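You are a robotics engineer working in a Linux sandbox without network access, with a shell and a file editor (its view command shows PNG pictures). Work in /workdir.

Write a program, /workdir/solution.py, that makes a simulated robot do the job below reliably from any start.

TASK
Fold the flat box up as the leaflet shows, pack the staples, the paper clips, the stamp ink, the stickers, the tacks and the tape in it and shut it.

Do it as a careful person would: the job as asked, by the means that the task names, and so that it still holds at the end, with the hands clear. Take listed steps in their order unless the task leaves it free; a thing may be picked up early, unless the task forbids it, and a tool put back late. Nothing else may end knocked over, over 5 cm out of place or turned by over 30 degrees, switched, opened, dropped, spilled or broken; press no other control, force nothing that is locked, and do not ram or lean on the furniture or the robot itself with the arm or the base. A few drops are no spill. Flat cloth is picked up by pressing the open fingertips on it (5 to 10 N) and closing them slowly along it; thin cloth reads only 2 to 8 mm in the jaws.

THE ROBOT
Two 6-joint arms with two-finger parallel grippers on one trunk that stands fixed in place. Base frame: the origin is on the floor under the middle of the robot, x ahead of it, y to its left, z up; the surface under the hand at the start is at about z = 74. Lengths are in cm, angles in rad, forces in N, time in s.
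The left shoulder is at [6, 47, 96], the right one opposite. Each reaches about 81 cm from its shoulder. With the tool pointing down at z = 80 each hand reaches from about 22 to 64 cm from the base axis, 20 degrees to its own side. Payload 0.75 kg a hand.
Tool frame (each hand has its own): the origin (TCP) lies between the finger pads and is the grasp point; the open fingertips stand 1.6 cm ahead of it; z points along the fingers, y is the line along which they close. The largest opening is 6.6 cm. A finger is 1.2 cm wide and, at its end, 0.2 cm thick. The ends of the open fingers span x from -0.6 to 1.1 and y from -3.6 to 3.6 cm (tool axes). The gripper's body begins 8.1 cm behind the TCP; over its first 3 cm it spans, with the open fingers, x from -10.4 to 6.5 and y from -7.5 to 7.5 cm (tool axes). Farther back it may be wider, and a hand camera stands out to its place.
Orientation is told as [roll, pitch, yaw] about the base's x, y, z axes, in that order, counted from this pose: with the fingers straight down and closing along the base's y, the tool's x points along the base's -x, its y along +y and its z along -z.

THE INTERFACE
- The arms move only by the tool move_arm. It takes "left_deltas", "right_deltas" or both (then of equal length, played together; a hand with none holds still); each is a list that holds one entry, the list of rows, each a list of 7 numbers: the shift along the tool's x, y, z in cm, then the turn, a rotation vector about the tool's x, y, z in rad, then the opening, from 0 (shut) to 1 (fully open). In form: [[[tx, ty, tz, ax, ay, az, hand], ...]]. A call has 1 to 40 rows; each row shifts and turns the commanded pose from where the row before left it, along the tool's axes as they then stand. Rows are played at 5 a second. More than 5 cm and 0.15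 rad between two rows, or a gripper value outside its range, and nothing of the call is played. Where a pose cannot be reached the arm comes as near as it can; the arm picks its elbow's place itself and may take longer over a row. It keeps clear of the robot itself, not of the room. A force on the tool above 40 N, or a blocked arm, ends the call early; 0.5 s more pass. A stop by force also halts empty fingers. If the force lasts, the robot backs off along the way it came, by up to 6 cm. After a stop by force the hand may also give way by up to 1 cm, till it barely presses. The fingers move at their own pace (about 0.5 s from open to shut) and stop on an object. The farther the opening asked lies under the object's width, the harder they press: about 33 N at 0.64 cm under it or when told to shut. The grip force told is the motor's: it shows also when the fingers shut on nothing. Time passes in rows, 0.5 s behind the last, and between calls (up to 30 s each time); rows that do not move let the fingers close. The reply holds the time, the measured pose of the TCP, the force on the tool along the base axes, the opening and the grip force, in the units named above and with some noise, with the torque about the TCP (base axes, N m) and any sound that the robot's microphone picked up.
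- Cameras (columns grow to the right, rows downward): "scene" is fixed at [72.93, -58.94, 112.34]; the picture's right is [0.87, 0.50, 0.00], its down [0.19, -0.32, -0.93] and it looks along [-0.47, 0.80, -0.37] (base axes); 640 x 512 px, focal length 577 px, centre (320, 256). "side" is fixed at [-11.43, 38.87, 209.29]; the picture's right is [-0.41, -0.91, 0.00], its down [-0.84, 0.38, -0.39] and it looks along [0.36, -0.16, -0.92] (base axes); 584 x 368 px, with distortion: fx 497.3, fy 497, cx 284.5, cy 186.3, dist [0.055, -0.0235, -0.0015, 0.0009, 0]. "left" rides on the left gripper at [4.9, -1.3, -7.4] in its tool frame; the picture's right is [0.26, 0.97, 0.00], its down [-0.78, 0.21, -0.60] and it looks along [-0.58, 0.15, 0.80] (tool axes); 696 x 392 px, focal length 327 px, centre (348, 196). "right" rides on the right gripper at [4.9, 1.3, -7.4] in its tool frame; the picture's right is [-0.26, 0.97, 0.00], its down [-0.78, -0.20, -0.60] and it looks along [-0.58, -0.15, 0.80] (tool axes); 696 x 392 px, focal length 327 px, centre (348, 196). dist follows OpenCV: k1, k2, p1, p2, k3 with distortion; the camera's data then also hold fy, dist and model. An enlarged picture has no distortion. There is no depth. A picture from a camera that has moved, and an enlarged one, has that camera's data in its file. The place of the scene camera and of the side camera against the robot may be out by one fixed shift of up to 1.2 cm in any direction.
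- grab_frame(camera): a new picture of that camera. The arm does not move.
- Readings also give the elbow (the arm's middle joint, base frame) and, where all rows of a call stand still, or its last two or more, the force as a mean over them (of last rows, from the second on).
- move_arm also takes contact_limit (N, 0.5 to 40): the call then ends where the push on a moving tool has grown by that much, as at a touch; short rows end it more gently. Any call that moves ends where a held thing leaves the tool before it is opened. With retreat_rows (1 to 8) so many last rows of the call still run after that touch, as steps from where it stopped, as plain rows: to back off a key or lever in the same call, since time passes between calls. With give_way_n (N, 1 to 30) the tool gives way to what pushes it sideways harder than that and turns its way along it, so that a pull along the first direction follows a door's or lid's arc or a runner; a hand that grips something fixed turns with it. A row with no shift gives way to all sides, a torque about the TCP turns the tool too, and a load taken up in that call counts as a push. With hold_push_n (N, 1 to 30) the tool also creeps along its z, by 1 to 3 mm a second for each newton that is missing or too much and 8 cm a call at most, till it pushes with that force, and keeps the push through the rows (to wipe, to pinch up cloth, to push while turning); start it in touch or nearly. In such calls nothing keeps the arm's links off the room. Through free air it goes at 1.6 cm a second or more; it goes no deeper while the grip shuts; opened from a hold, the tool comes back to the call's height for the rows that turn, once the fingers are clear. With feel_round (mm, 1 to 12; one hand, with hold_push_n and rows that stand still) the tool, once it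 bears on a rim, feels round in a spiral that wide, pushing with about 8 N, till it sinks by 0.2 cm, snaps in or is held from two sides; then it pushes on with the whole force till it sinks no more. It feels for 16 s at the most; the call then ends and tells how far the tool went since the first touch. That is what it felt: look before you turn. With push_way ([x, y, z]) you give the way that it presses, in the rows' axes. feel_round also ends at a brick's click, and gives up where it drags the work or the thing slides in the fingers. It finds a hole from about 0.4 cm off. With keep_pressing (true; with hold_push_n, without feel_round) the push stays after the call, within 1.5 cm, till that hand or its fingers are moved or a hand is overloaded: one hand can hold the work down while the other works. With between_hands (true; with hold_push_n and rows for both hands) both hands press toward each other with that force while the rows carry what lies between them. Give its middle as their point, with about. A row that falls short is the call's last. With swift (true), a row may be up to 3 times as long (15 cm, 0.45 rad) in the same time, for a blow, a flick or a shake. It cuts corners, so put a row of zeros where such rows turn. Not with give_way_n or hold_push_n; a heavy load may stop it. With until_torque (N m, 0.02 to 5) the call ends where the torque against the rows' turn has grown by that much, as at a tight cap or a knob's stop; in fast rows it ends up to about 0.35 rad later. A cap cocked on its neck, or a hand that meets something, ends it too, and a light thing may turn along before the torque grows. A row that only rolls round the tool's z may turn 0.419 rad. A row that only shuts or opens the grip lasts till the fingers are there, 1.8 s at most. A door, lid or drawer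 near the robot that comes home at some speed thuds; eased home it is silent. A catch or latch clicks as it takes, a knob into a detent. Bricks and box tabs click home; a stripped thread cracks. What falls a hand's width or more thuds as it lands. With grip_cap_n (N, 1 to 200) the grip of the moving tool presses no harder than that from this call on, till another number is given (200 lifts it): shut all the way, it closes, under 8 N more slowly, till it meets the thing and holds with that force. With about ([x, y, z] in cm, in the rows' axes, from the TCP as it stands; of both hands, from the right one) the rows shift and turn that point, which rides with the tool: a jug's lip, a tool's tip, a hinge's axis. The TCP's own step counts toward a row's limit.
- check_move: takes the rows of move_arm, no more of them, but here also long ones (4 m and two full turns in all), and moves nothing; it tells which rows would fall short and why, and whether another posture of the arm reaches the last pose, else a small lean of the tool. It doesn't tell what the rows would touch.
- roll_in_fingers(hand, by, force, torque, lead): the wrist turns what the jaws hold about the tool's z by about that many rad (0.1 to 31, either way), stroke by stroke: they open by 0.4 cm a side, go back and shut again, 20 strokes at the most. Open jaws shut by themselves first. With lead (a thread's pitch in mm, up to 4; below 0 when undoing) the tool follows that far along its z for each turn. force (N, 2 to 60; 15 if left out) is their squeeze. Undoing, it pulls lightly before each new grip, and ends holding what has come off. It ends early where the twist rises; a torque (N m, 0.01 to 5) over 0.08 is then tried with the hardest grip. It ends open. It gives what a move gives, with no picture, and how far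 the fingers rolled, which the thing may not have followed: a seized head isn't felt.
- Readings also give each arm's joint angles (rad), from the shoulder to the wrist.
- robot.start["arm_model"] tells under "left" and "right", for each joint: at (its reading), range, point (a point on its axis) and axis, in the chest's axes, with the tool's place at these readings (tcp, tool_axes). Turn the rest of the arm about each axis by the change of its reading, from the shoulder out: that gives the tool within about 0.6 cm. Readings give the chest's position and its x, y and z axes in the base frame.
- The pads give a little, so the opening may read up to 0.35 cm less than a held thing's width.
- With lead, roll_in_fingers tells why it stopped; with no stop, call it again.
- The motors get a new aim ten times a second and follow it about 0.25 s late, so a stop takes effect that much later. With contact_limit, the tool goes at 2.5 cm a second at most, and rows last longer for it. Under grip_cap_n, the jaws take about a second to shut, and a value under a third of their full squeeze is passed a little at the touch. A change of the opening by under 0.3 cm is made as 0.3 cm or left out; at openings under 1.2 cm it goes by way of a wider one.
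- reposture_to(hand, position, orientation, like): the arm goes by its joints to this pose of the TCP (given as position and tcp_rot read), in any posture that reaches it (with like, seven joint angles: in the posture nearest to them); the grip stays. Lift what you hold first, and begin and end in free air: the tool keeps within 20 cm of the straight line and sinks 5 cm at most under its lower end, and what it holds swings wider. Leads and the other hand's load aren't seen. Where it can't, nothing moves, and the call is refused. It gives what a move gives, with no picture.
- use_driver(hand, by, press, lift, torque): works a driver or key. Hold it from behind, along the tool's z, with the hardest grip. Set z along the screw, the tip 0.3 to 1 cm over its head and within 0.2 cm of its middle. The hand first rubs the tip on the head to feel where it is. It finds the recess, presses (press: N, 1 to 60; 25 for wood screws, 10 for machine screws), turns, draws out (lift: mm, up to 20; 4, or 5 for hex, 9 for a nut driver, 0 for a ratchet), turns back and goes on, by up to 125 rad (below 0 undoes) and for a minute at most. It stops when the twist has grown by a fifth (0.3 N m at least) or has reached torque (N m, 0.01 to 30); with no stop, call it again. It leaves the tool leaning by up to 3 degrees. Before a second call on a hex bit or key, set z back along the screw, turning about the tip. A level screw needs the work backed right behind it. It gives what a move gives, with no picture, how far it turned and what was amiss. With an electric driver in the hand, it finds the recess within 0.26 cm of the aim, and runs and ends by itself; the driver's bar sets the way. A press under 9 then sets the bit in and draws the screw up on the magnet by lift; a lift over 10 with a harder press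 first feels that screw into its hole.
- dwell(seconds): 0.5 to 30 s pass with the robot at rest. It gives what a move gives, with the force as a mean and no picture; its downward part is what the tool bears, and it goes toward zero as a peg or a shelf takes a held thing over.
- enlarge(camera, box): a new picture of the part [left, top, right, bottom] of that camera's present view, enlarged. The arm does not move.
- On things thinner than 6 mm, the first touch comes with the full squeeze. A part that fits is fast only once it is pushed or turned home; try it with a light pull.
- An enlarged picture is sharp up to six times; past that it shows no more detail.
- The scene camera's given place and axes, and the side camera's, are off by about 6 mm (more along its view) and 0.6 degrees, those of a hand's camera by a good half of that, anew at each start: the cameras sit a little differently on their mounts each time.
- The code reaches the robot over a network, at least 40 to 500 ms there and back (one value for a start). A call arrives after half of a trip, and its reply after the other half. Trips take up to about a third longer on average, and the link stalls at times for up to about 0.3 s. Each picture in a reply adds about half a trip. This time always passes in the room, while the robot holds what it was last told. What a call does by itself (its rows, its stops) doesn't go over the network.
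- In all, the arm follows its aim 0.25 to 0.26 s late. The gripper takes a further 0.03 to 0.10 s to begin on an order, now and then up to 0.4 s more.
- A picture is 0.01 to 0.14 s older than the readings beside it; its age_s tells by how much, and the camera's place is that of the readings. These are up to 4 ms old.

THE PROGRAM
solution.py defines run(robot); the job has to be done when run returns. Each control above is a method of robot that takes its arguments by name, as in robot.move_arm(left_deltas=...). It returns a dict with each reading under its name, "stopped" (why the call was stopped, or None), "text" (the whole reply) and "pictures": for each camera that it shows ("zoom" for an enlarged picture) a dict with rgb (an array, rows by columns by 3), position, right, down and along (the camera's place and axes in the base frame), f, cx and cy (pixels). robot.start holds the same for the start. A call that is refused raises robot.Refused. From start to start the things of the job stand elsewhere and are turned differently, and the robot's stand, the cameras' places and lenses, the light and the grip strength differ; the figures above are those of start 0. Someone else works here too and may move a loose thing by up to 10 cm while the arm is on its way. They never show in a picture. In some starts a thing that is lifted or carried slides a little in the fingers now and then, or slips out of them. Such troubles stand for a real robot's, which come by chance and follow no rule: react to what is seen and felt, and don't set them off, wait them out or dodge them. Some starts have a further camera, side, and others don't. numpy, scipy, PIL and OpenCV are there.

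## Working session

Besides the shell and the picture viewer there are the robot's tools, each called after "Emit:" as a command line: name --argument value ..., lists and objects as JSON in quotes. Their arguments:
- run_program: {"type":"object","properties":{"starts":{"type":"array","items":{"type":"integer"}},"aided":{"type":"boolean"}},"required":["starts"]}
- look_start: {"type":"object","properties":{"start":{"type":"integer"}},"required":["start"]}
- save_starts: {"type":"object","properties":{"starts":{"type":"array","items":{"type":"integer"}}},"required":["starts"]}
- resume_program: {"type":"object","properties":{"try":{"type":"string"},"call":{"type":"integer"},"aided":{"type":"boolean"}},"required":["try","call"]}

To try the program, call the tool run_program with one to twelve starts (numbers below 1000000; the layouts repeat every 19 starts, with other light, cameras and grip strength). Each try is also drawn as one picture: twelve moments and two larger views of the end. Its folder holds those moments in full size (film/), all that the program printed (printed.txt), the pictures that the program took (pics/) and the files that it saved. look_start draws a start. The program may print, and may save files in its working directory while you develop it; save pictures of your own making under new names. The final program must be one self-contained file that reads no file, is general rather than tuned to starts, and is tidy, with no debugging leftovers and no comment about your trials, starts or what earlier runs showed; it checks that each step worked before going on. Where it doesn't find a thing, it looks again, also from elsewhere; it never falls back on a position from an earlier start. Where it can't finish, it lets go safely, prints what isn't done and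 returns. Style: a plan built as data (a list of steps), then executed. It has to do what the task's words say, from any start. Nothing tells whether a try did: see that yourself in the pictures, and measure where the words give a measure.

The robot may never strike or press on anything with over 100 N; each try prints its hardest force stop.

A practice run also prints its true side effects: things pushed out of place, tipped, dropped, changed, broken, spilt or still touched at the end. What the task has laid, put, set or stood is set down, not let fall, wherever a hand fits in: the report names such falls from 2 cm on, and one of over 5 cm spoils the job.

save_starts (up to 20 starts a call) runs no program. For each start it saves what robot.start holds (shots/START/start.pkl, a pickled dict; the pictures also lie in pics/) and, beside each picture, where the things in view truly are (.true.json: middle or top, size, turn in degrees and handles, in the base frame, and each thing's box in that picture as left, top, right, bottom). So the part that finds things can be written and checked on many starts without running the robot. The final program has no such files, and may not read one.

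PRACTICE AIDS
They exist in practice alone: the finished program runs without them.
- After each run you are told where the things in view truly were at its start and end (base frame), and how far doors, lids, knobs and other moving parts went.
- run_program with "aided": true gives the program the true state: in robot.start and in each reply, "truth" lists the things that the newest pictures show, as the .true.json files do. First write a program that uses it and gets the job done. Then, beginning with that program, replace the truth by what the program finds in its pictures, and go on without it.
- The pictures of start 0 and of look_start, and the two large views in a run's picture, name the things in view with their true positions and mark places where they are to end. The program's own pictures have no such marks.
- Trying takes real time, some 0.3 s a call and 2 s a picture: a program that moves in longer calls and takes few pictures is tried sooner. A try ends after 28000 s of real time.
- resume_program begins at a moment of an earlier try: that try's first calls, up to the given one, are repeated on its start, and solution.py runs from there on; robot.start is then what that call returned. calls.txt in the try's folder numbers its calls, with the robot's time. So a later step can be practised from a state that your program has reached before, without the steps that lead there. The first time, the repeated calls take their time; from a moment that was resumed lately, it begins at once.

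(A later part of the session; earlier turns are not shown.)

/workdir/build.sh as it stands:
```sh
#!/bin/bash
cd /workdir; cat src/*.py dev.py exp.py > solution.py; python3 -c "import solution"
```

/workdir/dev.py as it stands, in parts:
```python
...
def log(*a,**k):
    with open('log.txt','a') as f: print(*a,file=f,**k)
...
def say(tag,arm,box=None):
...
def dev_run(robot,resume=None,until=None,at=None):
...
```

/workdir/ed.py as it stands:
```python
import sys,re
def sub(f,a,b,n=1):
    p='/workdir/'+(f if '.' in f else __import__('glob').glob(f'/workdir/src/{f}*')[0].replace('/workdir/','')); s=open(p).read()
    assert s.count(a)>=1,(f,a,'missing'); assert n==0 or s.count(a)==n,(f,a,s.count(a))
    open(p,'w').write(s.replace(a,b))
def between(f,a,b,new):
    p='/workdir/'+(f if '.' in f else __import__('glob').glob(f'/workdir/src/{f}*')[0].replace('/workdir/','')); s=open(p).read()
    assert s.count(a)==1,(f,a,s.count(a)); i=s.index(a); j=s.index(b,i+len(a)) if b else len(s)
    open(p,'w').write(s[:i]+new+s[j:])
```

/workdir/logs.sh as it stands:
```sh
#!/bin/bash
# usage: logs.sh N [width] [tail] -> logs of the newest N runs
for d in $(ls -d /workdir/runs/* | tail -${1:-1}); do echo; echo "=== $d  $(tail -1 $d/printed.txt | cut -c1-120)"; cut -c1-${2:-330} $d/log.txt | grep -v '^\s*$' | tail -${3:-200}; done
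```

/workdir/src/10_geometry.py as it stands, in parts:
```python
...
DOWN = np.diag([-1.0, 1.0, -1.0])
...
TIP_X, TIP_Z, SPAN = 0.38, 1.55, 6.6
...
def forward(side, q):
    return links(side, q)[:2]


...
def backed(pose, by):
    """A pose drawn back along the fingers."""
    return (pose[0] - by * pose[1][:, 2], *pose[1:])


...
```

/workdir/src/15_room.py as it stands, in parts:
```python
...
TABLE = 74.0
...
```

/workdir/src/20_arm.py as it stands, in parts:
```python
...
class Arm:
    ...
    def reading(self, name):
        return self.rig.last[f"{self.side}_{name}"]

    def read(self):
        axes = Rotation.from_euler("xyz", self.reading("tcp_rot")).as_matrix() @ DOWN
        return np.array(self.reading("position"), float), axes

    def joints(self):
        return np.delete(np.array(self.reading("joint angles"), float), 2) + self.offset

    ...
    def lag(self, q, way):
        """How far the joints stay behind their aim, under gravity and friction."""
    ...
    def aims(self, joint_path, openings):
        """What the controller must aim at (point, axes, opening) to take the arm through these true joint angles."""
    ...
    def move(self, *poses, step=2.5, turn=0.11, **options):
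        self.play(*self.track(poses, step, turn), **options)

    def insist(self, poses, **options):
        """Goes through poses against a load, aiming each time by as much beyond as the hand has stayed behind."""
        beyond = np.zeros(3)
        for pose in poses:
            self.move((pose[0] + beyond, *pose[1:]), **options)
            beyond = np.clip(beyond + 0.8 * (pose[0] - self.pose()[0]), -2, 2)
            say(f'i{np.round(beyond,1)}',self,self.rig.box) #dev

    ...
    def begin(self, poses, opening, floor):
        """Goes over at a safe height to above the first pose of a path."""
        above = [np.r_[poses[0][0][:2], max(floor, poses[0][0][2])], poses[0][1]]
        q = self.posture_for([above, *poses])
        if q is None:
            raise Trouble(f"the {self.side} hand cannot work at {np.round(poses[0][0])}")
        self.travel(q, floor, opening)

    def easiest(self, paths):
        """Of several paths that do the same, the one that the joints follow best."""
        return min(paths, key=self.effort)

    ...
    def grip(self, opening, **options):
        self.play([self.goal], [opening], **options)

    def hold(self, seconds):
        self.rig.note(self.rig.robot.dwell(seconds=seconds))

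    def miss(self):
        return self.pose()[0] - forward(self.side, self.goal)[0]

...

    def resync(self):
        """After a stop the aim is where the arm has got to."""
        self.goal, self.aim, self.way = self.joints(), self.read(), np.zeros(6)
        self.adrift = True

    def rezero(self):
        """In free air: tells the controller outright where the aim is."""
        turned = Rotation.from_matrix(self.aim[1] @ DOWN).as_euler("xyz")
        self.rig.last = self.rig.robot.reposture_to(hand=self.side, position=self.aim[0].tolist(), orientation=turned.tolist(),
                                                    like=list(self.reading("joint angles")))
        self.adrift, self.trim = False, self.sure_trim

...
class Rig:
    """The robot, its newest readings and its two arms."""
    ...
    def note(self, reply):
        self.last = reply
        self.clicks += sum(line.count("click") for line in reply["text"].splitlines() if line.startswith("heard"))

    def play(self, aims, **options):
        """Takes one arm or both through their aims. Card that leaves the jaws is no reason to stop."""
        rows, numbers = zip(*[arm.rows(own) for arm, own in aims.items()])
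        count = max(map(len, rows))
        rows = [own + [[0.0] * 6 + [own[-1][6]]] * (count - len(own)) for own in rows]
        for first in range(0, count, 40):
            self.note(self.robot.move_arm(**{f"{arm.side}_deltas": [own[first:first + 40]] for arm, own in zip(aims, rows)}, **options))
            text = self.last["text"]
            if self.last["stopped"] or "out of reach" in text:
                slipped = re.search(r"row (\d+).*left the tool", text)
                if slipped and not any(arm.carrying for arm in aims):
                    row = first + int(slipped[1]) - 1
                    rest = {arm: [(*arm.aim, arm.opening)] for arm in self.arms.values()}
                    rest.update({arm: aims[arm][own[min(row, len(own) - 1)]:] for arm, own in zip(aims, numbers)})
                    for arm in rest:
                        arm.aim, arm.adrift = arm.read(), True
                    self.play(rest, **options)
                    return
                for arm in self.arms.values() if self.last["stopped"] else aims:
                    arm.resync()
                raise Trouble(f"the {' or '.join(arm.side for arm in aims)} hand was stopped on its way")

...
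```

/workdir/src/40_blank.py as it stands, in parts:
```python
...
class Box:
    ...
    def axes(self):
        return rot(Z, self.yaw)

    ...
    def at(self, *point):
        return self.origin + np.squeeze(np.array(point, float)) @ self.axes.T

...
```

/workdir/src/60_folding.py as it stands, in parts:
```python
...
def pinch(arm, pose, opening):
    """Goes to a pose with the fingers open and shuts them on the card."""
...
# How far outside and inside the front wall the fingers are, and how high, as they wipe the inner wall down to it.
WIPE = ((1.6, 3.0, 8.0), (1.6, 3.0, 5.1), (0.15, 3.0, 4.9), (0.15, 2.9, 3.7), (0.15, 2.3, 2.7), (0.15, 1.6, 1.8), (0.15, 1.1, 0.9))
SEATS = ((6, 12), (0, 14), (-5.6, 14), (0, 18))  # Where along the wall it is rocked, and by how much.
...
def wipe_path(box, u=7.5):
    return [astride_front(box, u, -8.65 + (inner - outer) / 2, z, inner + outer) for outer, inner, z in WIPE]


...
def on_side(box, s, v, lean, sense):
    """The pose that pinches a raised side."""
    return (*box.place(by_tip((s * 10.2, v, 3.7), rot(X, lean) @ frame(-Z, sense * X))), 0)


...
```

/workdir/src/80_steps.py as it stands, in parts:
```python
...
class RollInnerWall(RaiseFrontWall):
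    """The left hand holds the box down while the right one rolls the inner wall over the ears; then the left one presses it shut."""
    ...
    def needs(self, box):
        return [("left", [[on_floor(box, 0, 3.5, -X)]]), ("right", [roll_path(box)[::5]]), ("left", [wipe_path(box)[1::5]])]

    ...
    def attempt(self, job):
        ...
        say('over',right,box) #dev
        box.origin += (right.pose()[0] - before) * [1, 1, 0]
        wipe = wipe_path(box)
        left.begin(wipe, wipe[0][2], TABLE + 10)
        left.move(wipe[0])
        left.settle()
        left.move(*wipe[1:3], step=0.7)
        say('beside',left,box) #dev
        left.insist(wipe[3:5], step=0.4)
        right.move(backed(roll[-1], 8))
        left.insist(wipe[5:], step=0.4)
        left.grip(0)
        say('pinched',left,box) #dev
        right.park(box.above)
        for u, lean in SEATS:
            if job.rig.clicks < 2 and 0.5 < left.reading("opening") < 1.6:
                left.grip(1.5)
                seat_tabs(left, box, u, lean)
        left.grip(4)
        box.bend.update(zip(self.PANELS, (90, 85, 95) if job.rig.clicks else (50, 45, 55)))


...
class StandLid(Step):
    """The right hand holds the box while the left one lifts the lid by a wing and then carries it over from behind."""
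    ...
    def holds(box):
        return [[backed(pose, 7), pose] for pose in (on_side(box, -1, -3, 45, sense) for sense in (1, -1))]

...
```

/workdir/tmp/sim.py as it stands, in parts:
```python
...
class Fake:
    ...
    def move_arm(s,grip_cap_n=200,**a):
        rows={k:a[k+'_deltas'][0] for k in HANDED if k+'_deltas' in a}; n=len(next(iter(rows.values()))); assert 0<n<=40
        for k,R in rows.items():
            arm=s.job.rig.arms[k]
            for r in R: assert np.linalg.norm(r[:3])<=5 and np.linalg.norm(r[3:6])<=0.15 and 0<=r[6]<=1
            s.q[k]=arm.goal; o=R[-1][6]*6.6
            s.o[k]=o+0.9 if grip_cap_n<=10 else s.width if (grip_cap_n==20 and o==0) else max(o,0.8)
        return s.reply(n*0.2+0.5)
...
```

```bash
cd /workdir && ./logs.sh 1 220 60
```

```text
=== /workdir/runs/106_start11  
 @354 .
#356 roll inner wall/0 36.8,23.1,-7 FW=38(37) WT=42(53) IW=29(16) 
  slide [36.8  23.1  -6.66] -> [40. 21. -1.] margin -2.4 -> 2.7
.
#367 roll inner wall/0 40.0,21.0,-1 FW=37(37) WT=41(53) IW=29(16) 
   i[ 0.   0.  -0.1] -14.2,4.5 F=-4,1 o=3.5  LFE=86 LBE=84 WT=53 RBE=85 IW=16 FW=37 LS=89 
   i[-0.3  0.1 -0.2] -12.8,5.4 F=-4,1 o=3.5  FW=47 
   i[-0.5  0.2 -0.2] -11.0,5.7 F=-4,2 o=3.5  WT=58 IW=21 FW=60 
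   i[-0.7  0.3 -0.2] -9.3,5.6 F=-5,2 o=3.5  WT=65 FW=70 
   i[-0.8  0.3 -0.4] -7.5,5.2 F=-7,5 o=3.5  LFE=89 IW=24 FW=87 
   i[-0.9  0.3 -0.4] -7.2,4.7 F=-8,6 o=3.5  WT=69 FW=90 
   i[-1.1  0.3 -0.9] -7.2,4.5 F=-12,10 o=3.5  WT=72 IW=27 
   i[-1.3  0.2 -1. ] -7.1,3.7 F=-5,8 o=3.5  WT=88 IW=32 
   over -7.0,3.6 F=-2,6 o=3.4   
   beside -7.4,5.2 F=-4,-1 o=3.1  RFE=90 WT=92 RS=90 
   i[ 0.1  0.  -0.2] -7.3,3.9 F=2,2 o=3.1   <<#392 stopped in row 3 (left hand): the held thing left the tool>> 
   i[-0.3  0.2 -0.8] -7.8,3.5 F=2,-0 o=2.4  WT=97 IW=46 <<#395 stopped in row 3 (left hand): the held thing left the tool>> 
   i[-0.4  0.4 -1.6] -8.5,3.8 F=4,3 o=1.6 db=0.2,-0.6,0 IW=62 
   i[-0.9  0.9 -2. ] -8.8,3.5 F=4,26 o=1.7 db=0.2,-0.9,0  
   pinched -8.8,3.5 F=4,26 o=1.7 db=0.2,-0.9,0  ..
#408 roll inner wall/1 40.5,19.3,-2 FW=52(52) WT=25(57) IW=70(35) 
FAILED roll the inner wall over the ears it did not come about
t 790.9
```

```bash
cd /workdir && tail -32 runs/106_start11/calls.txt | cut -c1-260; grep -l "left the tool" runs/*/log.txt | wc -l; ls runs/106_start11 runs/106_start11/film; cat runs/106_start11/printed.txt | head
```

```text
378 735.8 s move_arm
379 737.0 s move_arm
380 738.2 s move_arm
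381 739.8 s move_arm
382 740.8 s move_arm
383 741.8 s move_arm
384 743.6 s move_arm
385 747.2 s move_arm
386 748.2 s move_arm
387 749.4 s move_arm
388 750.4 s move_arm
389 751.4 s move_arm
390 753.6 s move_arm
391 755.3 s move_arm
392 757.1 s move_arm
393 758.1 s move_arm
394 759.7 s move_arm
395 761.7 s move_arm
396 762.7 s move_arm
397 765.0 s move_arm
398 766.0 s move_arm
399 767.3 s move_arm
400 774.2 s move_arm
401 775.2 s reposture_to
402 776.5 s move_arm
403 778.8 s move_arm
404 780.8 s move_arm
405 781.8 s reposture_to
406 782.1 s grab_frame
407 785.4 s move_arm
408 785.7 s grab_frame
409 790.9 s move_arm
10
runs/106_start11:
calls.txt
film
film.png
log.txt
pics
printed.txt
solution.py
states.pkl

runs/106_start11/film:
00_608s.png
01_641s.png
02_641s.png
03_676s.png
04_676s.png
05_712s.png
06_712s.png
07_750s.png
08_750s.png
09_791s.png
10_791s.png
11_791s.png
```

```bash
cd /workdir && grep -h -o "<<#[0-9]* stopped[^>]*left the tool[^>]*>>.\{0,120\}" runs/*/log.txt | cut -c1-230 | tail -12; grep -rh "left the tool" runs/*/printed.txt runs/*/*.txt 2>/dev/null | grep -v "<<" | cut -c1-400 | sort | uniq -c | sort -rn | head -5; grep -rh "the comm" runs/*/*.txt | cut -c1-300 | sed 's/[0-9]\+/N/g' | sort | uniq -c | sort -rn | head -5
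```

```text
<<#99 stopped in row 3 (left hand): the held thing left the tool; the commanded pose is now the measured one>> | held o=1.7 F=1 a=155 h=-0.0 STOP | back o=5.3 F=9 a=86 h=-0.1 STOP
<<#344 stopped in row 1 (right hand): the held thing left the tool; the commanded pose is now the measured one>> 
<<#374 stopped in row 4 (right hand): the held thing left the tool>> 
<<#408 stopped in row 5 (left hand): the held thing left the tool>> 
<<#212 stopped in row 13 (left hand): the held thing left the tool>> | over 154 o=1.9 F=25 a=141 h=0.8 STOP | held o=1.7 F=23 a=147 h=0.8 STOP | back o=5.4 F=3 a=86 h=0.2 STOP
<<#152 stopped in row 17 (left hand): the held thing left the tool>> | over 154 o=1.8 F=15 a=140 h=-0.6 STOP | held o=1.7 F=19 a=141 h=-0.9 STOP | back o=5.3 F=10 a=83 h=-1.3 STOP
<<#460 stopped in row 5 (left hand): the held thing left the tool>> 
<<#392 stopped in row 3 (left hand): the held thing left the tool>> 
<<#395 stopped in row 3 (left hand): the held thing left the tool>> 
      1 #62 fork 75 t=132 l tip=[-10.91  -0.31   3.6 ] miss=[0. 0. 0.] F=[-1  1  1] o=0.81/2 box=45.4,22.9,-1,2 LS=69 >>stopped in row 2 (left hand): the held thing left the tool; the commanded pose is now the measured one
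      1 #61 fork 60 t=130 l tip=[-11.82  -0.32   3.2 ] miss=[0. 0. 0.] F=[ 0  0 -1] o=1.37/5 box=45.1,22.9,-1,2 LS=58 >>stopped in row 2 (left hand): the held thing left the tool; the commanded pose is now the measured one
      1 #60 fork 45 t=129 l tip=[-12.6    0.03   1.68] miss=[0. 0. 0.] F=[ 2 -1 -2] o=2.29/2 box=44.7,23.2,-2,0 LS=48 >>stopped in row 2 (left hand): the held thing left the tool; the commanded pose is now the measured one
      1 #184 over t=418 l tip=[6.31 0.33 1.93] miss=[0. 0. 0.] F=[1 0 4] o=2.37/1 box=38.8,27.2,-1,0 RS=139 RBE=-13 RFE=-13 >>stopped in row 1 (left hand): the held thing left the tool; the commanded pose is now the measured one
      1 #133 over t=309 l tip=[5.96 0.31 1.71] miss=[0. 0. 0.] F=[ 1 -1  4] o=2.77/2 box=38.6,24.5,0,0 RS=143 RFE=-18 RBE=-18 >>stopped in row 12 (left hand): the held thing left the tool; the commanded pose is now the measured one
      2 #N back t=N l tip=[-N.N N.N  N.N] miss=[N. N. N.] F=[-N  N  N] o=N.N/N box=N.N,N.N,N,N FLAP=N >>stops so far: N, the hardest at N N >>stopped in row N (left hand): the force on the tool passed its limit at N N (the readings are from after the stop); the commanded pose is now the mea
      1 stopped in row N (left hand): the force on the tool changed by as much as was asked; the commanded pose now lies on the row's line, as far along as the tool got
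      1 #N tilt t=N l tip=[-N.N  N.N  N.N ] miss=[N. N. N.] F=[ N -N -N] o=N.N/N box=N.N,N.N,-N,N LS=N >>stopped in row N (left hand): the force on the tool passed its limit at N N (the readings are from after the stop); the commanded pose is now the mea
      1 #N tilt t=N l tip=[-N.N  N.N  N.  ] miss=[N. N. N.] F=[ N -N  N] o=N.N/N box=N.N,N.N,-N,N LS=N >>stopped in row N (left hand): the force on the tool passed its limit at N N (the readings are from after the stop); the commanded pose is now the mea
      1 #N tilt t=N l tip=[-N.N   N.N   N.N] miss=[N. N. N.] F=[-N  N  N] o=N.N/N box=N.N,N.N,-N,N  >>stopped in row N (left hand): the force on the tool passed its limit at N N (the readings are from after the stop); the commanded pose is now the mea
```

```bash
cd /workdir && cat > exp.py <<'EOF'
def run(robot):
    RollInnerWall.tries=1
    def play(self, aims, **options):
        rows, numbers = zip(*[arm.rows(own) for arm, own in aims.items()])
        count = max(map(len, rows))
        rows = [own + [[0.0] * 6 + [own[-1][6]]] * (count - len(own)) for own in rows]
        for first in range(0, count, 40):
            before=self.left.read()[0]; rb=self.right.read()[0]
            self.note(self.robot.move_arm(**{f"{arm.side}_deltas": [own[first:first + 40]] for arm, own in zip(aims, rows)}, **options))
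            if self.last["stopped"]:
                L,R=self.left,self.right
                log('\n',self.last['text'][:900]); log('before',before,'aims',[a[0] for a in aims[L]],'read',L.read()[0],'right aim',R.aim[0],'before',rb,'read',R.read()[0])
                L.hold(1); log('dwell',L.read()[0],R.read()[0], L.reading('contact_force'))
                o=L.opening/SPAN
                self.note(self.robot.move_arm(left_deltas=[[[0,0,0,0,0,0,o]]])); log('zero',L.read()[0],R.read()[0],L.reading('contact_force'))
                self.note(self.robot.move_arm(left_deltas=[[[0,0,0,0,0,0,0.7]]+[[0,0,-2,0,0,0,0.7]]*4])); log('up8',L.read()[0],R.read()[0]); P=L.read()
                self.note(self.robot.move_arm(right_deltas=[[[0,0,-2,0,0,0,0.53]]*4])); log('right back8',R.read()[0]); PR=R.read()
                for arm,P,o in ((L,P,0.7),(R,PR,0.53)):
                    arm.aim=P; arm.rezero(); log('rezero to',P[0],'read',arm.read()[0])
                    self.note(self.robot.move_arm(**{arm.side+'_deltas':[[[0,0,2,0,0,0,o]]+[[0,0,0,0,0,0,o]]*2+[[0,0,-2,0,0,0,o]]]})); log('after down/up',arm.read()[0], 'aim minus read',P[0]-arm.read()[0],'axis',P[1][:,2])
                raise SystemExit
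    Rig.play=play
    dev_run(robot, resume=("105_start11",354), until=lambda step: step.name=="raise the left lid wing")
EOF
./build.sh
```

```text
(no output)
```

Emit:
resume_program --try "105_start11" --call 354 --aided true

```text
start 11: the program ran to its end; ended at 743 s after 28 calls; force stops 0; side effects: flat box is still touched; flat box front is still touched; flat box inner is still touched; picture: runs/107_start11/film.png
truly, at the start (base frame, cm): flat box middle [42.7, 23.6, 74.1], turned -3.0 degrees; staples middle [33.3, -20.1, 75.3], turned -22.0 degrees; flat box inside top [42.7, 23.8, 74.3], turned -3.0 degrees; paper clips middle [41.3, -23.9, 75.4], turned -29.0 degrees; stamp ink middle [36.6, -13.1, 75.7], turned -23.0 degrees; stickers middle [44.6, -16.8, 75.3], turned -27.0 degrees; tacks middle [39.9, -6.0, 75.4], turned -20.0 degrees; tape middle [47.9, -9.7, 75.3], turned -28.0 degrees; grey goods tray middle [40.6, -14.9, 74.6], turned -25.0 degrees; flat box left front ear middle [29.3, 13.0, 74.1], turned to -0.0 degrees (shut 90.0, open 0.0); flat box inner wall middle [41.8, 6.4, 74.1], turned to -0.0 degrees (shut 90.0, open 0.0); flat box wall top middle [41.9, 9.3, 74.1], turned to -0.0 degrees (shut 90.0, open 0.0); flat box front wall middle [42.1, 12.3, 74.1], turned to -0.0 degrees (shut 90.0, open 0.0); flat box left side middle [29.9, 24.3, 74.1], turned to 0.0 degrees (shut 90.0, open 0.0); flat box right front ear middle [54.9, 11.7, 74.1], turned to -0.0 degrees (shut 90.0, open 0.0); flat box left back ear middle [30.5, 35.5, 74.1], turned to 0.0 degrees (shut 90.0, open 0.0)
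truly, at the end (base frame, cm): flat box middle [40.4, 21.3, 74.1], turned -1.0 degrees; staples middle [33.3, -20.1, 75.3], turned -22.0 degrees; flat box inside top [40.4, 21.4, 74.3], turned -1.0 degrees; paper clips middle [41.3, -23.9, 75.4], turned -29.0 degrees; stamp ink middle [36.6, -13.1, 75.7], turned -23.0 degrees; stickers middle [44.6, -16.8, 75.3], turned -27.0 degrees; tacks middle [39.9, -6.0, 75.4], turned -20.0 degrees; tape middle [47.9, -9.7, 75.3], turned -28.0 degrees; flat box left front ear middle [33.0, 13.1, 76.9], turned to 89.8 degrees (shut 90.0, open 0.0); flat box back wall middle [40.7, 32.6, 74.2], turned to 0.1 degrees (shut 90.0, open 0.0); flat box left back ear middle [33.3, 30.0, 76.9], turned to 84.3 degrees (shut 90.0, open 0.0); flat box wall top middle [40.2, 13.0, 79.5], turned to 75.1 degrees (shut 90.0, open 0.0); flat box front wall middle [40.2, 12.6, 76.8], turned to 90.2 degrees (shut 90.0, open 0.0); flat box inner wall middle [40.3, 15.8, 78.9], turned to 29.7 degrees (shut 90.0, open 0.0); flat box right back ear middle [47.9, 29.7, 76.9], turned to 84.8 degrees (shut 90.0, open 0.0); flat box left side middle [30.2, 21.5, 76.8], turned to 88.6 degrees (shut 90.0, open 0.0)
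truly, parts that move: flat box left front ear turns from 90 (shut) to 0 (open) degrees: -0 at the start, -0 to 90 on the way, 89.8 at the end; flat box inner wall turns from 90 (shut) to 0 (open) degrees: -0 at the start, -0 to 29.7 on the way, 29.7 at the end; flat box wall top turns from 90 (shut) to 0 (open) degrees: -0 at the start, -0 to 75.1 on the way, 75.1 at the end; flat box front wall turns from 90 (shut) to 0 (open) degrees: -0 at the start, -0 to 90.4 on the way, 90.2 at the end; flat box left side turns from 90 (shut) to 0 (open) degrees: 0 at the start, 0 to 89 on the way, 88.6 at the end; flat box right front ear turns from 90 (shut) to 0 (open) degrees: -0 at the start, -0 to 85.6 on the way, 85.6 at the end; flat box left back ear turns from 90 (shut) to 0 (open) degrees: 0 at the start, 0 to 84.3 on the way, 84.3 at the end; flat box right side turns from 90 (shut) to 0 (open) degrees: 88.2 at the start, 88.2 to 89.2 on the way, 88.7 at the end
```

```bash
cd /workdir && ./logs.sh 1 300 45
```

```text
=== /workdir/runs/107_start11  
   i[-0.7  0.1 -0.4] -7.2,4.5 F=-7,2 o=3.5  WT=74 FW=90 IW=30 <<#382 stopped in row 1 (right hand): the held thing left the tool>> 
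 t: 742.4
left_position: [40.05, 25.3, 75.84]
left_tcp_rot: [-0.019, -0.045, 1.457]
left_contact_force: [-0.7, 0.7, 4.9]
left_torque: [0.0, -0.2, 0.01]
left_opening: 6.55
left_grip_force: 0.1
left_joint angles: [0.592, 0.552, 0.0, 1.876, -0.072, 0.719, 2.101]
left_elbow: [23.3, 35.41, 118.39]
right_position: [30.84, 12.65, 78.65]
right_tcp_rot: [-0.67, -0.035, 3.135]
right_contact_force: [0.6, -2.8, 1.2]
right_torque: [-0.06, 0.02, -0.04]
right_opening: 3.48
right_grip_force: 3.5
right_joint angles: [1.079, 0.927, 0.0, 1.166, -2.492, -0.543, 0.62]
right_elbow: [19.0, -22.71, 109.2]
right joints allow a turn about the tool's z of: [2.443, -3.665]
chest position: [-0.0, -0.02, 96.0]
chest axes: [[1.0, 0.0, 0.0001], [0.0, 1.0, 0.0001], [-0.0001, -0.0001, 1.0]]
stopped in row 1 (right hand): the held thing left the tool; the commanded pose is now the measured one
Traceback (most recent call last):
  File "solution.py", line 2321, in dev_run
    trouble=carry_out(job,plan[index:])
  File "solution.py", line 2198, in carry_out
    step.attempt(job)
    ~~~~~~~~~~~~^^^^^
  File "solution.py", line 1923, in attempt
    right.insist(roll[1:], step=1.5)
    ~~~~~~~~~~~~^^^^^^^^^^^^^^^^^^^^
  File "solution.py", line 345, in insist
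    self.move((pose[0] + beyond, *pose[1:]), **options)
    ~~~~~~~~~^^^^^^^^^^^^^^^^^^^^^^^^^^^^^^^^^^^^^^^^^^
  File "solution.py", line 339, in move
    self.play(*self.track(poses, step, turn), **options)
    ~~~~~~~~~^^^^^^^^^^^^^^^^^^^^^^^^^^^^^^^^^^^^^^^^^^^
  File "solution.py", line 336, in play
    self.rig.play({self: self.aims(path, openings)}, grip_cap_n=self.squeeze, **options)
    ~~~~~~~~~~~~~^^^^^^^^^^^^^^^^^^^^^^^^^^^^^^^^^^^^^^^^^^^^^^^^^^^^^^^^^^^^^^^^^^^^^^^
  File "solution.py", line 2339, in play
    log('\n',self.last['text'][:900]); log('before',before,'aims',[a[0] for a in aims[L]],'read',L.read()[0],'right aim',R.aim[0],'before',rb,'read',R.read()[0])
                                                                                 ~~~~^^^
KeyError: <<run_path>.Arm object at 0x7fd3432f9fd0>
t 742.4
```

```bash
cd /workdir && python3 - <<'EOF'
s=open('exp.py').read()
s=s.replace("log('\\n',self.last['text'][:900]); log('before',before,'aims',[a[0] for a in aims[L]],'read',L.read()[0],'right aim',R.aim[0],'before',rb,'read',R.read()[0])",
"log('\\n',self.last['stopped']); log('aims',[(a.side,[x[0] for x in v]) for a,v in aims.items()]); log('left aim',L.aim[0],'before',before,fb,'read',L.read()[0],L.reading('contact_force')); log('right aim',R.aim[0],'before',rb,fr,'read',R.read()[0],R.reading('contact_force'))")
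s=s.replace("rb=self.right.read()[0]","rb=self.right.read()[0]; fb,fr=self.left.reading('contact_force'),self.right.reading('contact_force')")
s=s.replace("[[[0,0,0,0,0,0,0.7]]+[[0,0,-2,0,0,0,0.7]]*4]","[[[0,0,0,0,0,0,max(o,0.7)]]+[[0,0,-3,0,0,0,max(o,0.7)]]*4]").replace("((L,P,0.7)","((L,P,max(o,0.7))").replace("'up8'","'up12'")
open('exp.py','w').write(s)
EOF
./build.sh
```

```text
(no output)
```

Emit:
resume_program --try "105_start11" --call 354 --aided true

```text
start 11: the program ran to its end; ended at 783 s after 49 calls; force stops 0; side effects: none; picture: runs/108_start11/film.png
truly, at the start (base frame, cm): flat box middle [42.7, 23.6, 74.1], turned -3.0 degrees; staples middle [33.3, -20.1, 75.3], turned -22.0 degrees; flat box inside top [42.7, 23.8, 74.3], turned -3.0 degrees; paper clips middle [41.3, -23.9, 75.4], turned -29.0 degrees; stamp ink middle [36.6, -13.1, 75.7], turned -23.0 degrees; stickers middle [44.6, -16.8, 75.3], turned -27.0 degrees; tacks middle [39.9, -6.0, 75.4], turned -20.0 degrees; tape middle [47.9, -9.7, 75.3], turned -28.0 degrees; grey goods tray middle [40.6, -14.9, 74.6], turned -25.0 degrees; flat box left front ear middle [29.3, 13.0, 74.1], turned to -0.0 degrees (shut 90.0, open 0.0); flat box inner wall middle [41.8, 6.4, 74.1], turned to -0.0 degrees (shut 90.0, open 0.0); flat box wall top middle [41.9, 9.3, 74.1], turned to -0.0 degrees (shut 90.0, open 0.0); flat box front wall middle [42.1, 12.3, 74.1], turned to -0.0 degrees (shut 90.0, open 0.0); flat box left side middle [29.9, 24.3, 74.1], turned to 0.0 degrees (shut 90.0, open 0.0); flat box right front ear middle [54.9, 11.7, 74.1], turned to -0.0 degrees (shut 90.0, open 0.0); flat box left back ear middle [30.5, 35.5, 74.1], turned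 to 0.0 degrees (shut 90.0, open 0.0)
truly, at the end (base frame, cm): flat box middle [40.0, 20.9, 74.1], turned -2.0 degrees; staples middle [33.3, -20.1, 75.3], turned -22.0 degrees; flat box inside top [40.0, 21.1, 74.3], turned -2.0 degrees; paper clips middle [41.3, -23.9, 75.4], turned -29.0 degrees; stamp ink middle [36.6, -13.1, 75.7], turned -23.0 degrees; stickers middle [44.6, -16.8, 75.3], turned -27.0 degrees; tacks middle [39.9, -6.0, 75.4], turned -20.0 degrees; tape middle [47.9, -9.7, 75.3], turned -28.0 degrees; flat box left back ear middle [33.1, 29.8, 76.8], turned to 84.1 degrees (shut 90.0, open 0.0); flat box left lid wing middle [29.2, 43.8, 74.2], turned to 0.9 degrees (shut 90.0, open 0.0); flat box lid middle [40.9, 43.0, 74.2], turned to -0.0 degrees (shut 90.0, open 0.0); flat box back wall middle [40.5, 32.2, 74.2], turned to 0.0 degrees (shut 90.0, open 0.0); flat box right back ear middle [47.6, 29.2, 76.8], turned to 84.6 degrees (shut 90.0, open 0.0); flat box left side middle [29.9, 21.3, 76.8], turned to 89.9 degrees (shut 90.0, open 0.0); flat box lid flap middle [41.4, 53.3, 74.2], turned to 0.3 degrees (shut 90.0, open 0.0); grey goods tray middle [40.6, -14.9, 74.6], turned -25.0 degrees
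truly, parts that move: flat box left front ear turns from 90 (shut) to 0 (open) degrees: -0 at the start, -0 to 90.2 on the way, 87.2 at the end; flat box inner wall turns from 90 (shut) to 0 (open) degrees: -0 at the start, -0 to 69 on the way, 37.6 at the end; flat box wall top turns from 90 (shut) to 0 (open) degrees: -0 at the start, -0 to 96.8 on the way, 56.3 at the end; flat box front wall turns from 90 (shut) to 0 (open) degrees: -0 at the start, -0 to 90.5 on the way, 51.3 at the end; flat box left side turns from 90 (shut) to 0 (open) degrees: 0 at the start, 0 to 90 on the way, 89.9 at the end; flat box right front ear turns from 90 (shut) to 0 (open) degrees: -0 at the start, -0 to 89.6 on the way, 86.8 at the end; flat box left back ear turns from 90 (shut) to 0 (open) degrees: 0 at the start, 0 to 84.3 on the way, 84.1 at the end; flat box right side turns from 90 (shut) to 0 (open) degrees: 88.2 at the start, 88.2 to 90 on the way, 89.4 at the end
```

```bash
cd /workdir && ./logs.sh 1 300 25
```

```text
=== /workdir/runs/108_start11  
 @354 .
#356 roll inner wall/0 36.7,23.2,-7 FW=38(37) WT=42(53) IW=29(16) 
  slide [36.74 23.16 -6.64] -> [40. 21. -1.] margin -2.4 -> 2.7
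.
#367 roll inner wall/0 40.0,21.0,-1 FW=37(37) WT=41(53) IW=29(16) 
   i[-0.1  0.  -0. ] -14.2,4.4 F=-2,0 o=3.5  LFE=86 LBE=84 WT=53 IW=16 RBE=85 FW=37 LS=89 
   i[-0.3  0.2 -0.1] -12.8,5.3 F=-4,0 o=3.5  FW=47 
   i[-0.5  0.3 -0.1] -11.0,5.7 F=-4,0 o=3.5  WT=57 IW=20 FW=60 
   i[-0.5  0.2 -0.2] -9.1,5.7 F=-5,2 o=3.5  WT=64 FW=70 
   i[-0.6  0.2 -0.3] -7.5,5.2 F=-7,4 o=3.5  LFE=89 IW=24 FW=87 
   i[-0.7  0.2 -0.4] -7.3,4.6 F=-11,6 o=3.3  WT=71 FW=90 IW=27 
   i[-0.9  0.2 -0.8] -7.2,4.5 F=-15,12 o=3.5   
   i[-1.1  0.2 -0.8] -7.1,3.6 F=-7,7 o=3.4  WT=89 IW=34 
   over -6.9,3.6 F=-1,6 o=3.4   
   beside -7.4,4.8 F=-3,-1 o=3.1  RFE=90 WT=93 RS=90 
   i[0. 0. 0.] -7.3,3.7 F=2,3 o=3.1   
   i[-0.2  0.2 -0.3] -7.8,3.1 F=3,4 o=2.5  WT=96 IW=52 
   i[-0.4  0.2 -0.9] -8.2,2.9 F=5,13 o=1.9 db=-0.0,-0.4,0 IW=63 
   i[-0.9  0.3 -2. ] -8.3,2.9 F=6,31 o=1.9 db=0.2,-0.6,0  
   pinched -8.3,2.8 F=6,31 o=1.9 db=0.2,-0.6,0  .
#402 roll inner wall/1 39.9,20.7,-3 err=0.3,0.2,-0.4 FW=51(51) WT=43(56) IW=53(38) 
FAILED roll the inner wall over the ears it did not come about
t 782.5
```

```bash
cd /workdir && cat > exp.py <<'EOF'
def run(robot):
    job=dev_run(robot, resume=("105_start11",354), until=lambda step: True)
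    rig,box,L,R=job.rig,job.box,job.left,job.right; D=rig.robot
    hold=R.easiest(StandLid.holds(box)); R.begin(hold,3.5,TABLE+14); R.move((*hold[0][:2],3.5)); pinch(R,hold[1],3.5)
    for trial,way in enumerate(((0,0,-1),(0,0,-1))):
        pose=L.easiest([[on_side(box,1,3,0,k)] for k in (1,-1)])[0]
        L.begin([pose],4,box.above); pinch(L,pose,4); L.grip(0,grip_cap_n=3)
        a0=L.aim[0]; log('\naim',a0,'read',L.read()[0],'R aim',R.aim[0],'read',R.read()[0])
        n=10 if trial==0 else 3
        rig.note(D.move_arm(left_deltas=[[[0,0,-5/n,0,0,0,0]]*n],grip_cap_n=3)); log(rig.last['stopped'],'read',L.read()[0],'R',R.read()[0],L.reading('contact_force'))
        P0=L.read(); R0=R.read()
        L.hold(1); log('dwell',L.read()[0],R.read()[0])
        rig.note(D.move_arm(left_deltas=[[[0,0,0,0,0,0,0.5]]],grip_cap_n=200)); log('zero',L.read()[0],R.read()[0])
        rig.note(D.move_arm(left_deltas=[[[0,0,-2,0,0,0,0.5]]*3])); P1=L.read()[0]
        L.aim=backed(P0,6); L.rezero(); log('rezero read',L.read()[0],'aim',L.aim[0])
        rig.note(D.move_arm(left_deltas=[[[0,0,2,0,0,0,0.5]]*1+[[0,0,0,0,0,0,0.5]]*2+[[0,0,-2,0,0,0,0.5]]])); log('P1',P1,'P2',L.read()[0],'offset',P1-L.read()[0])
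        q=L.joints(); log('model sag',forward('left',q+L.lag(q,np.zeros(6)))[0]-forward('left',q)[0])
        L.goal=q; L.opening=3.3; L.squeeze=200
    rig.note(D.move_arm(right_deltas=[[[0,0,0,0,0,0,0.5]]],grip_cap_n=200)); 
    rig.note(D.move_arm(right_deltas=[[[0,0,-2,0,0,0,0.5]]*4])); P1=R.read()[0]
    R.aim=backed(R0,8); R.rezero(); log('rezero read',R.read()[0],'aim',R.aim[0])
    rig.note(D.move_arm(right_deltas=[[[0,0,2,0,0,0,0.5]]*1+[[0,0,0,0,0,0,0.5]]*2+[[0,0,-2,0,0,0,0.5]]])); log('P1',P1,'P2',R.read()[0],'offset',P1-R.read()[0])
    q=R.joints(); log('model sag',forward('right',q+R.lag(q,np.zeros(6)))[0]-forward('right',q)[0])
EOF
./build.sh
```

```text
(no output)
```

Emit:
resume_program --try "105_start11" --call 354 --aided false

```text
start 11: the program crashed; ended at 701 s after 1 calls; force stops 0; side effects: none; picture: runs/109_start11/film.png
truly, at the start (base frame, cm): flat box middle [42.7, 23.6, 74.1], turned -3.0 degrees; staples middle [33.3, -20.1, 75.3], turned -22.0 degrees; flat box inside top [42.7, 23.8, 74.3], turned -3.0 degrees; paper clips middle [41.3, -23.9, 75.4], turned -29.0 degrees; stamp ink middle [36.6, -13.1, 75.7], turned -23.0 degrees; stickers middle [44.6, -16.8, 75.3], turned -27.0 degrees; tacks middle [39.9, -6.0, 75.4], turned -20.0 degrees; tape middle [47.9, -9.7, 75.3], turned -28.0 degrees; grey goods tray middle [40.6, -14.9, 74.6], turned -25.0 degrees; flat box left front ear middle [29.3, 13.0, 74.1], turned to -0.0 degrees (shut 90.0, open 0.0); flat box inner wall middle [41.8, 6.4, 74.1], turned to -0.0 degrees (shut 90.0, open 0.0); flat box wall top middle [41.9, 9.3, 74.1], turned to -0.0 degrees (shut 90.0, open 0.0); flat box front wall middle [42.1, 12.3, 74.1], turned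 to -0.0 degrees (shut 90.0, open 0.0); flat box left side middle [29.9, 24.3, 74.1], turned to 0.0 degrees (shut 90.0, open 0.0); flat box right front ear middle [54.9, 11.7, 74.1], turned to -0.0 degrees (shut 90.0, open 0.0); flat box left back ear middle [30.5, 35.5, 74.1], turned to 0.0 degrees (shut 90.0, open 0.0)
truly, at the end (base frame, cm): flat box middle [37.1, 23.3, 74.2], turned -7.0 degrees; staples middle [33.3, -20.1, 75.3], turned -22.0 degrees; flat box inside top [37.1, 23.5, 74.3], turned -7.0 degrees; paper clips middle [41.3, -23.9, 75.4], turned -29.0 degrees; stamp ink middle [36.6, -13.1, 75.7], turned -23.0 degrees; stickers middle [44.6, -16.8, 75.3], turned -27.0 degrees; tacks middle [39.9, -6.0, 75.4], turned -20.0 degrees; tape middle [47.9, -9.7, 75.3], turned -28.0 degrees; flat box inner wall middle [35.7, 11.2, 80.5], turned to 16.4 degrees (shut 90.0, open 0.0); flat box wall top middle [35.6, 10.5, 77.7], turned to 52.6 degrees (shut 90.0, open 0.0); flat box right front ear middle [43.4, 14.0, 76.9], turned to 85.6 degrees (shut 90.0, open 0.0); flat box front wall middle [35.8, 12.6, 75.7], turned to 36.7 degrees (shut 90.0, open 0.0); flat box left front ear middle [28.9, 15.7, 76.9], turned to 86.1 degrees (shut 90.0, open 0.0); flat box right side middle [47.3, 22.1, 76.8], turned to 88.2 degrees (shut 90.0, open 0.0); grey goods tray middle [40.6, -14.9, 74.6], turned -25.0 degrees; flat box left side middle [27.0, 24.5, 76.8], turned to 89.0 degrees (shut 90.0, open 0.0)
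truly, parts that move: flat box left front ear turns from 90 (shut) to 0 (open) degrees: -0 at the start, -0 to 86.1 on the way, 86.1 at the end; flat box inner wall turns from 90 (shut) to 0 (open) degrees: -0 at the start, -0 to 16.4 on the way, 16.4 at the end; flat box wall top turns from 90 (shut) to 0 (open) degrees: -0 at the start, -0 to 52.6 on the way, 52.6 at the end; flat box front wall turns from 90 (shut) to 0 (open) degrees: -0 at the start, -0 to 36.7 on the way, 36.7 at the end; flat box left side turns from 90 (shut) to 0 (open) degrees: 0 at the start, 0 to 89 on the way, 89 at the end; flat box right front ear turns from 90 (shut) to 0 (open) degrees: -0 at the start, -0 to 85.6 on the way, 85.6 at the end; flat box left back ear turns from 90 (shut) to 0 (open) degrees: 0 at the start, 0 to 84.3 on the way, 84.3 at the end; flat box right side turns from 90 (shut) to 0 (open) degrees: 88.2 at the start, 88.2 to 88.2 on the way, 88.2 at the end
Traceback (most recent call last):
  File "solution.py", line 2331, in run
    hold=R.easiest(StandLid.holds(box)); R.begin(hold,3.5,TABLE+14); R.move((*hold[0][:2],3.5)); pinch(R,hold[1],3.5)
                                         ~~~~~~~^^^^^^^^^^^^^^^^^^^
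  File "solution.py", line 400, in begin
    self.travel(q, floor, opening)
    ~~~~~~~~~~~^^^^^^^^^^^^^^^^^^^
  File "solution.py", line 390, in travel
    self.swing(stop, opening, grip_cap_n=self.squeeze if opening is None else 200)
    ~~~~~~~~~~^^^^^^^^^^^^^^^^^^^^^^^^^^^^^^^^^^^^^^^^^^^^^^^^^^^^^^^^^^^^^^^^^^^^
  File "solution.py", line 359, in swing
    self.play(path, [opening] * len(path), **options)
    ~~~~~~~~~^^^^^^^^^^^^^^^^^^^^^^^^^^^^^^^^^^^^^^^^
  File "solution.py", line 336, in play
    self.rig.play({self: self.aims(path, openings)}, grip_cap_n=self.squeeze, **options)
    ~~~~~~~~~~~~~^^^^^^^^^^^^^^^^^^^^^^^^^^^^^^^^^^^^^^^^^^^^^^^^^^^^^^^^^^^^^^^^^^^^^^^
  File "solution.py", line 509, in play
    raise Trouble(f"the {' or '.join(arm.side for arm in aims)} hand was stopped on its way")
<run_path>.Trouble: the right hand was stopped on its way
```

```bash
cd /workdir && ./logs.sh 1 300 25; cat runs/109*/printed.txt | tail -5
```

```text
=== /workdir/runs/109_start11  <run_path>.Trouble: the right hand was stopped on its way
 @354 <<#355 stopped in row 17 (right hand): the arm was blocked (hand on the other arm)>> 
    self.rig.play({self: self.aims(path, openings)}, grip_cap_n=self.squeeze, **options)
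    ~~~~~~~~~~~~~^^^^^^^^^^^^^^^^^^^^^^^^^^^^^^^^^^^^^^^^^^^^^^^^^^^^^^^^^^^^^^^^^^^^^^^
  File "solution.py", line 509, in play
    raise Trouble(f"the {' or '.join(arm.side for arm in aims)} hand was stopped on its way")
<run_path>.Trouble: the right hand was stopped on its way
```

```bash
cd /workdir && sed -i 's/    hold=R.easiest/    L.park(box.above); hold=R.easiest/' exp.py && ./build.sh
```

```text
(no output)
```

Emit:
resume_program --try "105_start11" --call 354 --aided true

```text
start 11: the program ran to its end; ended at 747 s after 30 calls; force stops 0; side effects: none; picture: runs/110_start11/film.png
truly, at the start (base frame, cm): flat box middle [42.7, 23.6, 74.1], turned -3.0 degrees; staples middle [33.3, -20.1, 75.3], turned -22.0 degrees; flat box inside top [42.7, 23.8, 74.3], turned -3.0 degrees; paper clips middle [41.3, -23.9, 75.4], turned -29.0 degrees; stamp ink middle [36.6, -13.1, 75.7], turned -23.0 degrees; stickers middle [44.6, -16.8, 75.3], turned -27.0 degrees; tacks middle [39.9, -6.0, 75.4], turned -20.0 degrees; tape middle [47.9, -9.7, 75.3], turned -28.0 degrees; grey goods tray middle [40.6, -14.9, 74.6], turned -25.0 degrees; flat box left front ear middle [29.3, 13.0, 74.1], turned to -0.0 degrees (shut 90.0, open 0.0); flat box inner wall middle [41.8, 6.4, 74.1], turned to -0.0 degrees (shut 90.0, open 0.0); flat box wall top middle [41.9, 9.3, 74.1], turned to -0.0 degrees (shut 90.0, open 0.0); flat box front wall middle [42.1, 12.3, 74.1], turned to -0.0 degrees (shut 90.0, open 0.0); flat box left side middle [29.9, 24.3, 74.1], turned to 0.0 degrees (shut 90.0, open 0.0); flat box right front ear middle [54.9, 11.7, 74.1], turned to -0.0 degrees (shut 90.0, open 0.0); flat box left back ear middle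 [30.5, 35.5, 74.1], turned to 0.0 degrees (shut 90.0, open 0.0)
truly, at the end (base frame, cm): flat box middle [36.1, 23.1, 74.2], turned -5.0 degrees; staples middle [33.3, -20.1, 75.3], turned -22.0 degrees; flat box inside top [36.1, 23.3, 74.3], turned -5.0 degrees; paper clips middle [41.3, -23.9, 75.4], turned -29.0 degrees; stamp ink middle [36.6, -13.1, 75.7], turned -23.0 degrees; stickers middle [44.6, -16.8, 75.3], turned -27.0 degrees; tacks middle [39.9, -6.0, 75.4], turned -20.0 degrees; tape middle [47.9, -9.7, 75.3], turned -28.0 degrees; flat box left front ear middle [28.2, 15.1, 76.8], turned to 85.2 degrees (shut 90.0, open 0.0); flat box right side middle [46.5, 22.2, 76.8], turned to 84.4 degrees (shut 90.0, open 0.0); flat box left side middle [26.0, 23.9, 76.8], turned to 89.8 degrees (shut 90.0, open 0.0); flat box right back ear middle [44.3, 31.0, 77.1], turned to 84.8 degrees (shut 90.0, open 0.0); flat box inner wall middle [35.0, 10.1, 80.2], turned to 18.6 degrees (shut 90.0, open 0.0); flat box wall top middle [35.0, 9.9, 77.3], turned to 45.5 degrees (shut 90.0, open 0.0); flat box front wall middle [35.2, 12.2, 75.6], turned to 32.3 degrees (shut 90.0, open 0.0); flat box right front ear middle [42.9, 14.0, 77.1], turned to 85.5 degrees (shut 90.0, open 0.0)
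truly, parts that move: flat box left front ear turns from 90 (shut) to 0 (open) degrees: -0 at the start, -0 to 88.1 on the way, 85.2 at the end; flat box inner wall turns from 90 (shut) to 0 (open) degrees: -0 at the start, -0 to 33.8 on the way, 18.6 at the end; flat box wall top turns from 90 (shut) to 0 (open) degrees: -0 at the start, -0 to 85.9 on the way, 45.5 at the end; flat box front wall turns from 90 (shut) to 0 (open) degrees: -0 at the start, -0 to 36.7 on the way, 32.3 at the end; flat box left side turns from 90 (shut) to 0 (open) degrees: 0 at the start, 0 to 92 on the way, 89.8 at the end; flat box right front ear turns from 90 (shut) to 0 (open) degrees: -0 at the start, -0 to 85.6 on the way, 85.5 at the end; flat box left back ear turns from 90 (shut) to 0 (open) degrees: 0 at the start, 0 to 84.3 on the way, 84.3 at the end; flat box right side turns from 90 (shut) to 0 (open) degrees: 88.2 at the start, 84.1 to 88.5 on the way, 84.4 at the end
```

```bash
cd /workdir && ./logs.sh 1 300 25; cat runs/110*/printed.txt | tail -5
```

```text
=== /workdir/runs/110_start11  
 @354 
aim [47.43 24.14 79.86] read [47.37 24.36 79.08] R aim [25.52 21.39 80.09] read [25.79 20.81 78.93]
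None read [46.62 24.94 82.11] R [25.23 21.09 79.01] [2.3, -0.2, -5.2]
dwell [46.62 24.87 82.23] [25.22 21.1  79.03]
zero [46.57 24.5  82.61] [25.29 21.08 79.02]
rezero read [46.37 24.32 87.7 ] aim [46.65 24.49 88.09]
P1 [46.49 24.16 88.58] P2 [45.99 24.78 86.16] offset [ 0.5  -0.62  2.42]
model sag [ 0.16 -0.2   1.54]
aim [47.65 24.54 79.86] read [47.03 24.57 79.21] R aim [25.52 21.39 80.09] read [25.56 21.01 78.95]
None read [46.52 25.36 82.26] R [25.17 21.16 79.03] [1.5, 1.2, -6.3]
dwell [46.56 25.36 82.31] [25.19 21.16 79.04]
zero [46.6  25.03 82.82] [25.28 21.11 79.  ]
rezero read [46.4  24.73 87.9 ] aim [46.58 24.9  88.24]
P1 [46.74 24.53 89.04] P2 [45.85 25.16 86.32] offset [ 0.89 -0.63  2.72]
model sag [ 0.16 -0.19  1.53]
rezero read [24.32 14.95 82.41] aim [24.4  15.46 84.59]
P1 [24.38 15.27 82.91] P2 [24.14 14.9  82.02] offset [0.24 0.37 0.89]
model sag [-0.07  0.41  1.74]
```

```bash
cd /workdir && cat > e_.py <<'EOF'
from ed import *
sub('20','''        turned = Rotation.from_matrix(self.aim[1] @ DOWN).as_euler("xyz")
''','''        turned = Rotation.from_matrix(self.aim[1] @ DOWN).as_euler("xyz")
        if self.rig.last['t']>20: log(f'{{drift {self.side} {self.miss()}}}',end=' ') #dev
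''')
sub('20','''                    for arm in rest:
                        arm.aim, arm.adrift = arm.read(), True
''','''                    for arm in rest:
                        log(f"{{{arm.side} read-aim {arm.read()[0]-rest[arm][0][0]} F {arm.reading('contact_force')}}}",end=' ') #dev
                        arm.anchor()
''')
between('20','    def resync','    def rezero','''    def anchor(self):
        """After a stop the controller aims so that the arm stays where it has got to."""
        q = self.joints()
        self.aim, self.adrift = forward(self.side, q - self.offset + self.lag(q, 0)), True

    def resync(self):
        self.goal, self.way = self.joints(), np.zeros(6)
        self.anchor()

''')
sub('60','''WIPE = ((1.6, 3.0, 8.0), (1.6, 3.0, 5.1), (0.15, 3.0, 4.9), (0.15, 2.9, 3.7), (0.15, 2.3, 2.7), (0.15, 1.6, 1.8), (0.15, 1.1, 0.9))''',
'''WIPE = ((1.6, 3.0, 8.0), (1.6, 3.0, 4.9), (0.3, 3.0, 4.6), (0.3, 3.0, 3.4), (0.3, 2.9, 2.1), (0.3, 2.8, 0.8))''')
sub('80','''        left.insist(wipe[3:5], step=0.4)
        right.move(backed(roll[-1], 8))
        left.insist(wipe[5:], step=0.4)
        left.grip(0)
        say('pinched',left,box) #dev
''','''        left.insist(wipe[3:4], step=0.4)
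        right.move(backed(roll[-1], 8))
        left.insist([*wipe[4:], wipe[-1]], step=0.4)
        left.grip(0)
        box.origin += box.axes[:, 1] * ((left.pose()[0] - box.at(0, -8.35, 0)) @ box.axes[:, 1])
        say('pinched',left,box) #dev
''')
sub('80','wipe_path(box)[1::5]','wipe_path(box)[1::4]')
EOF
python3 e_.py && cat > exp.py <<'EOF'
def run(robot):
    RollInnerWall.tries=1
    dev_run(robot, resume=("105_start11",354), until=lambda step: step.name=="raise the left lid wing")
EOF
./build.sh
```

```text
(no output)
```

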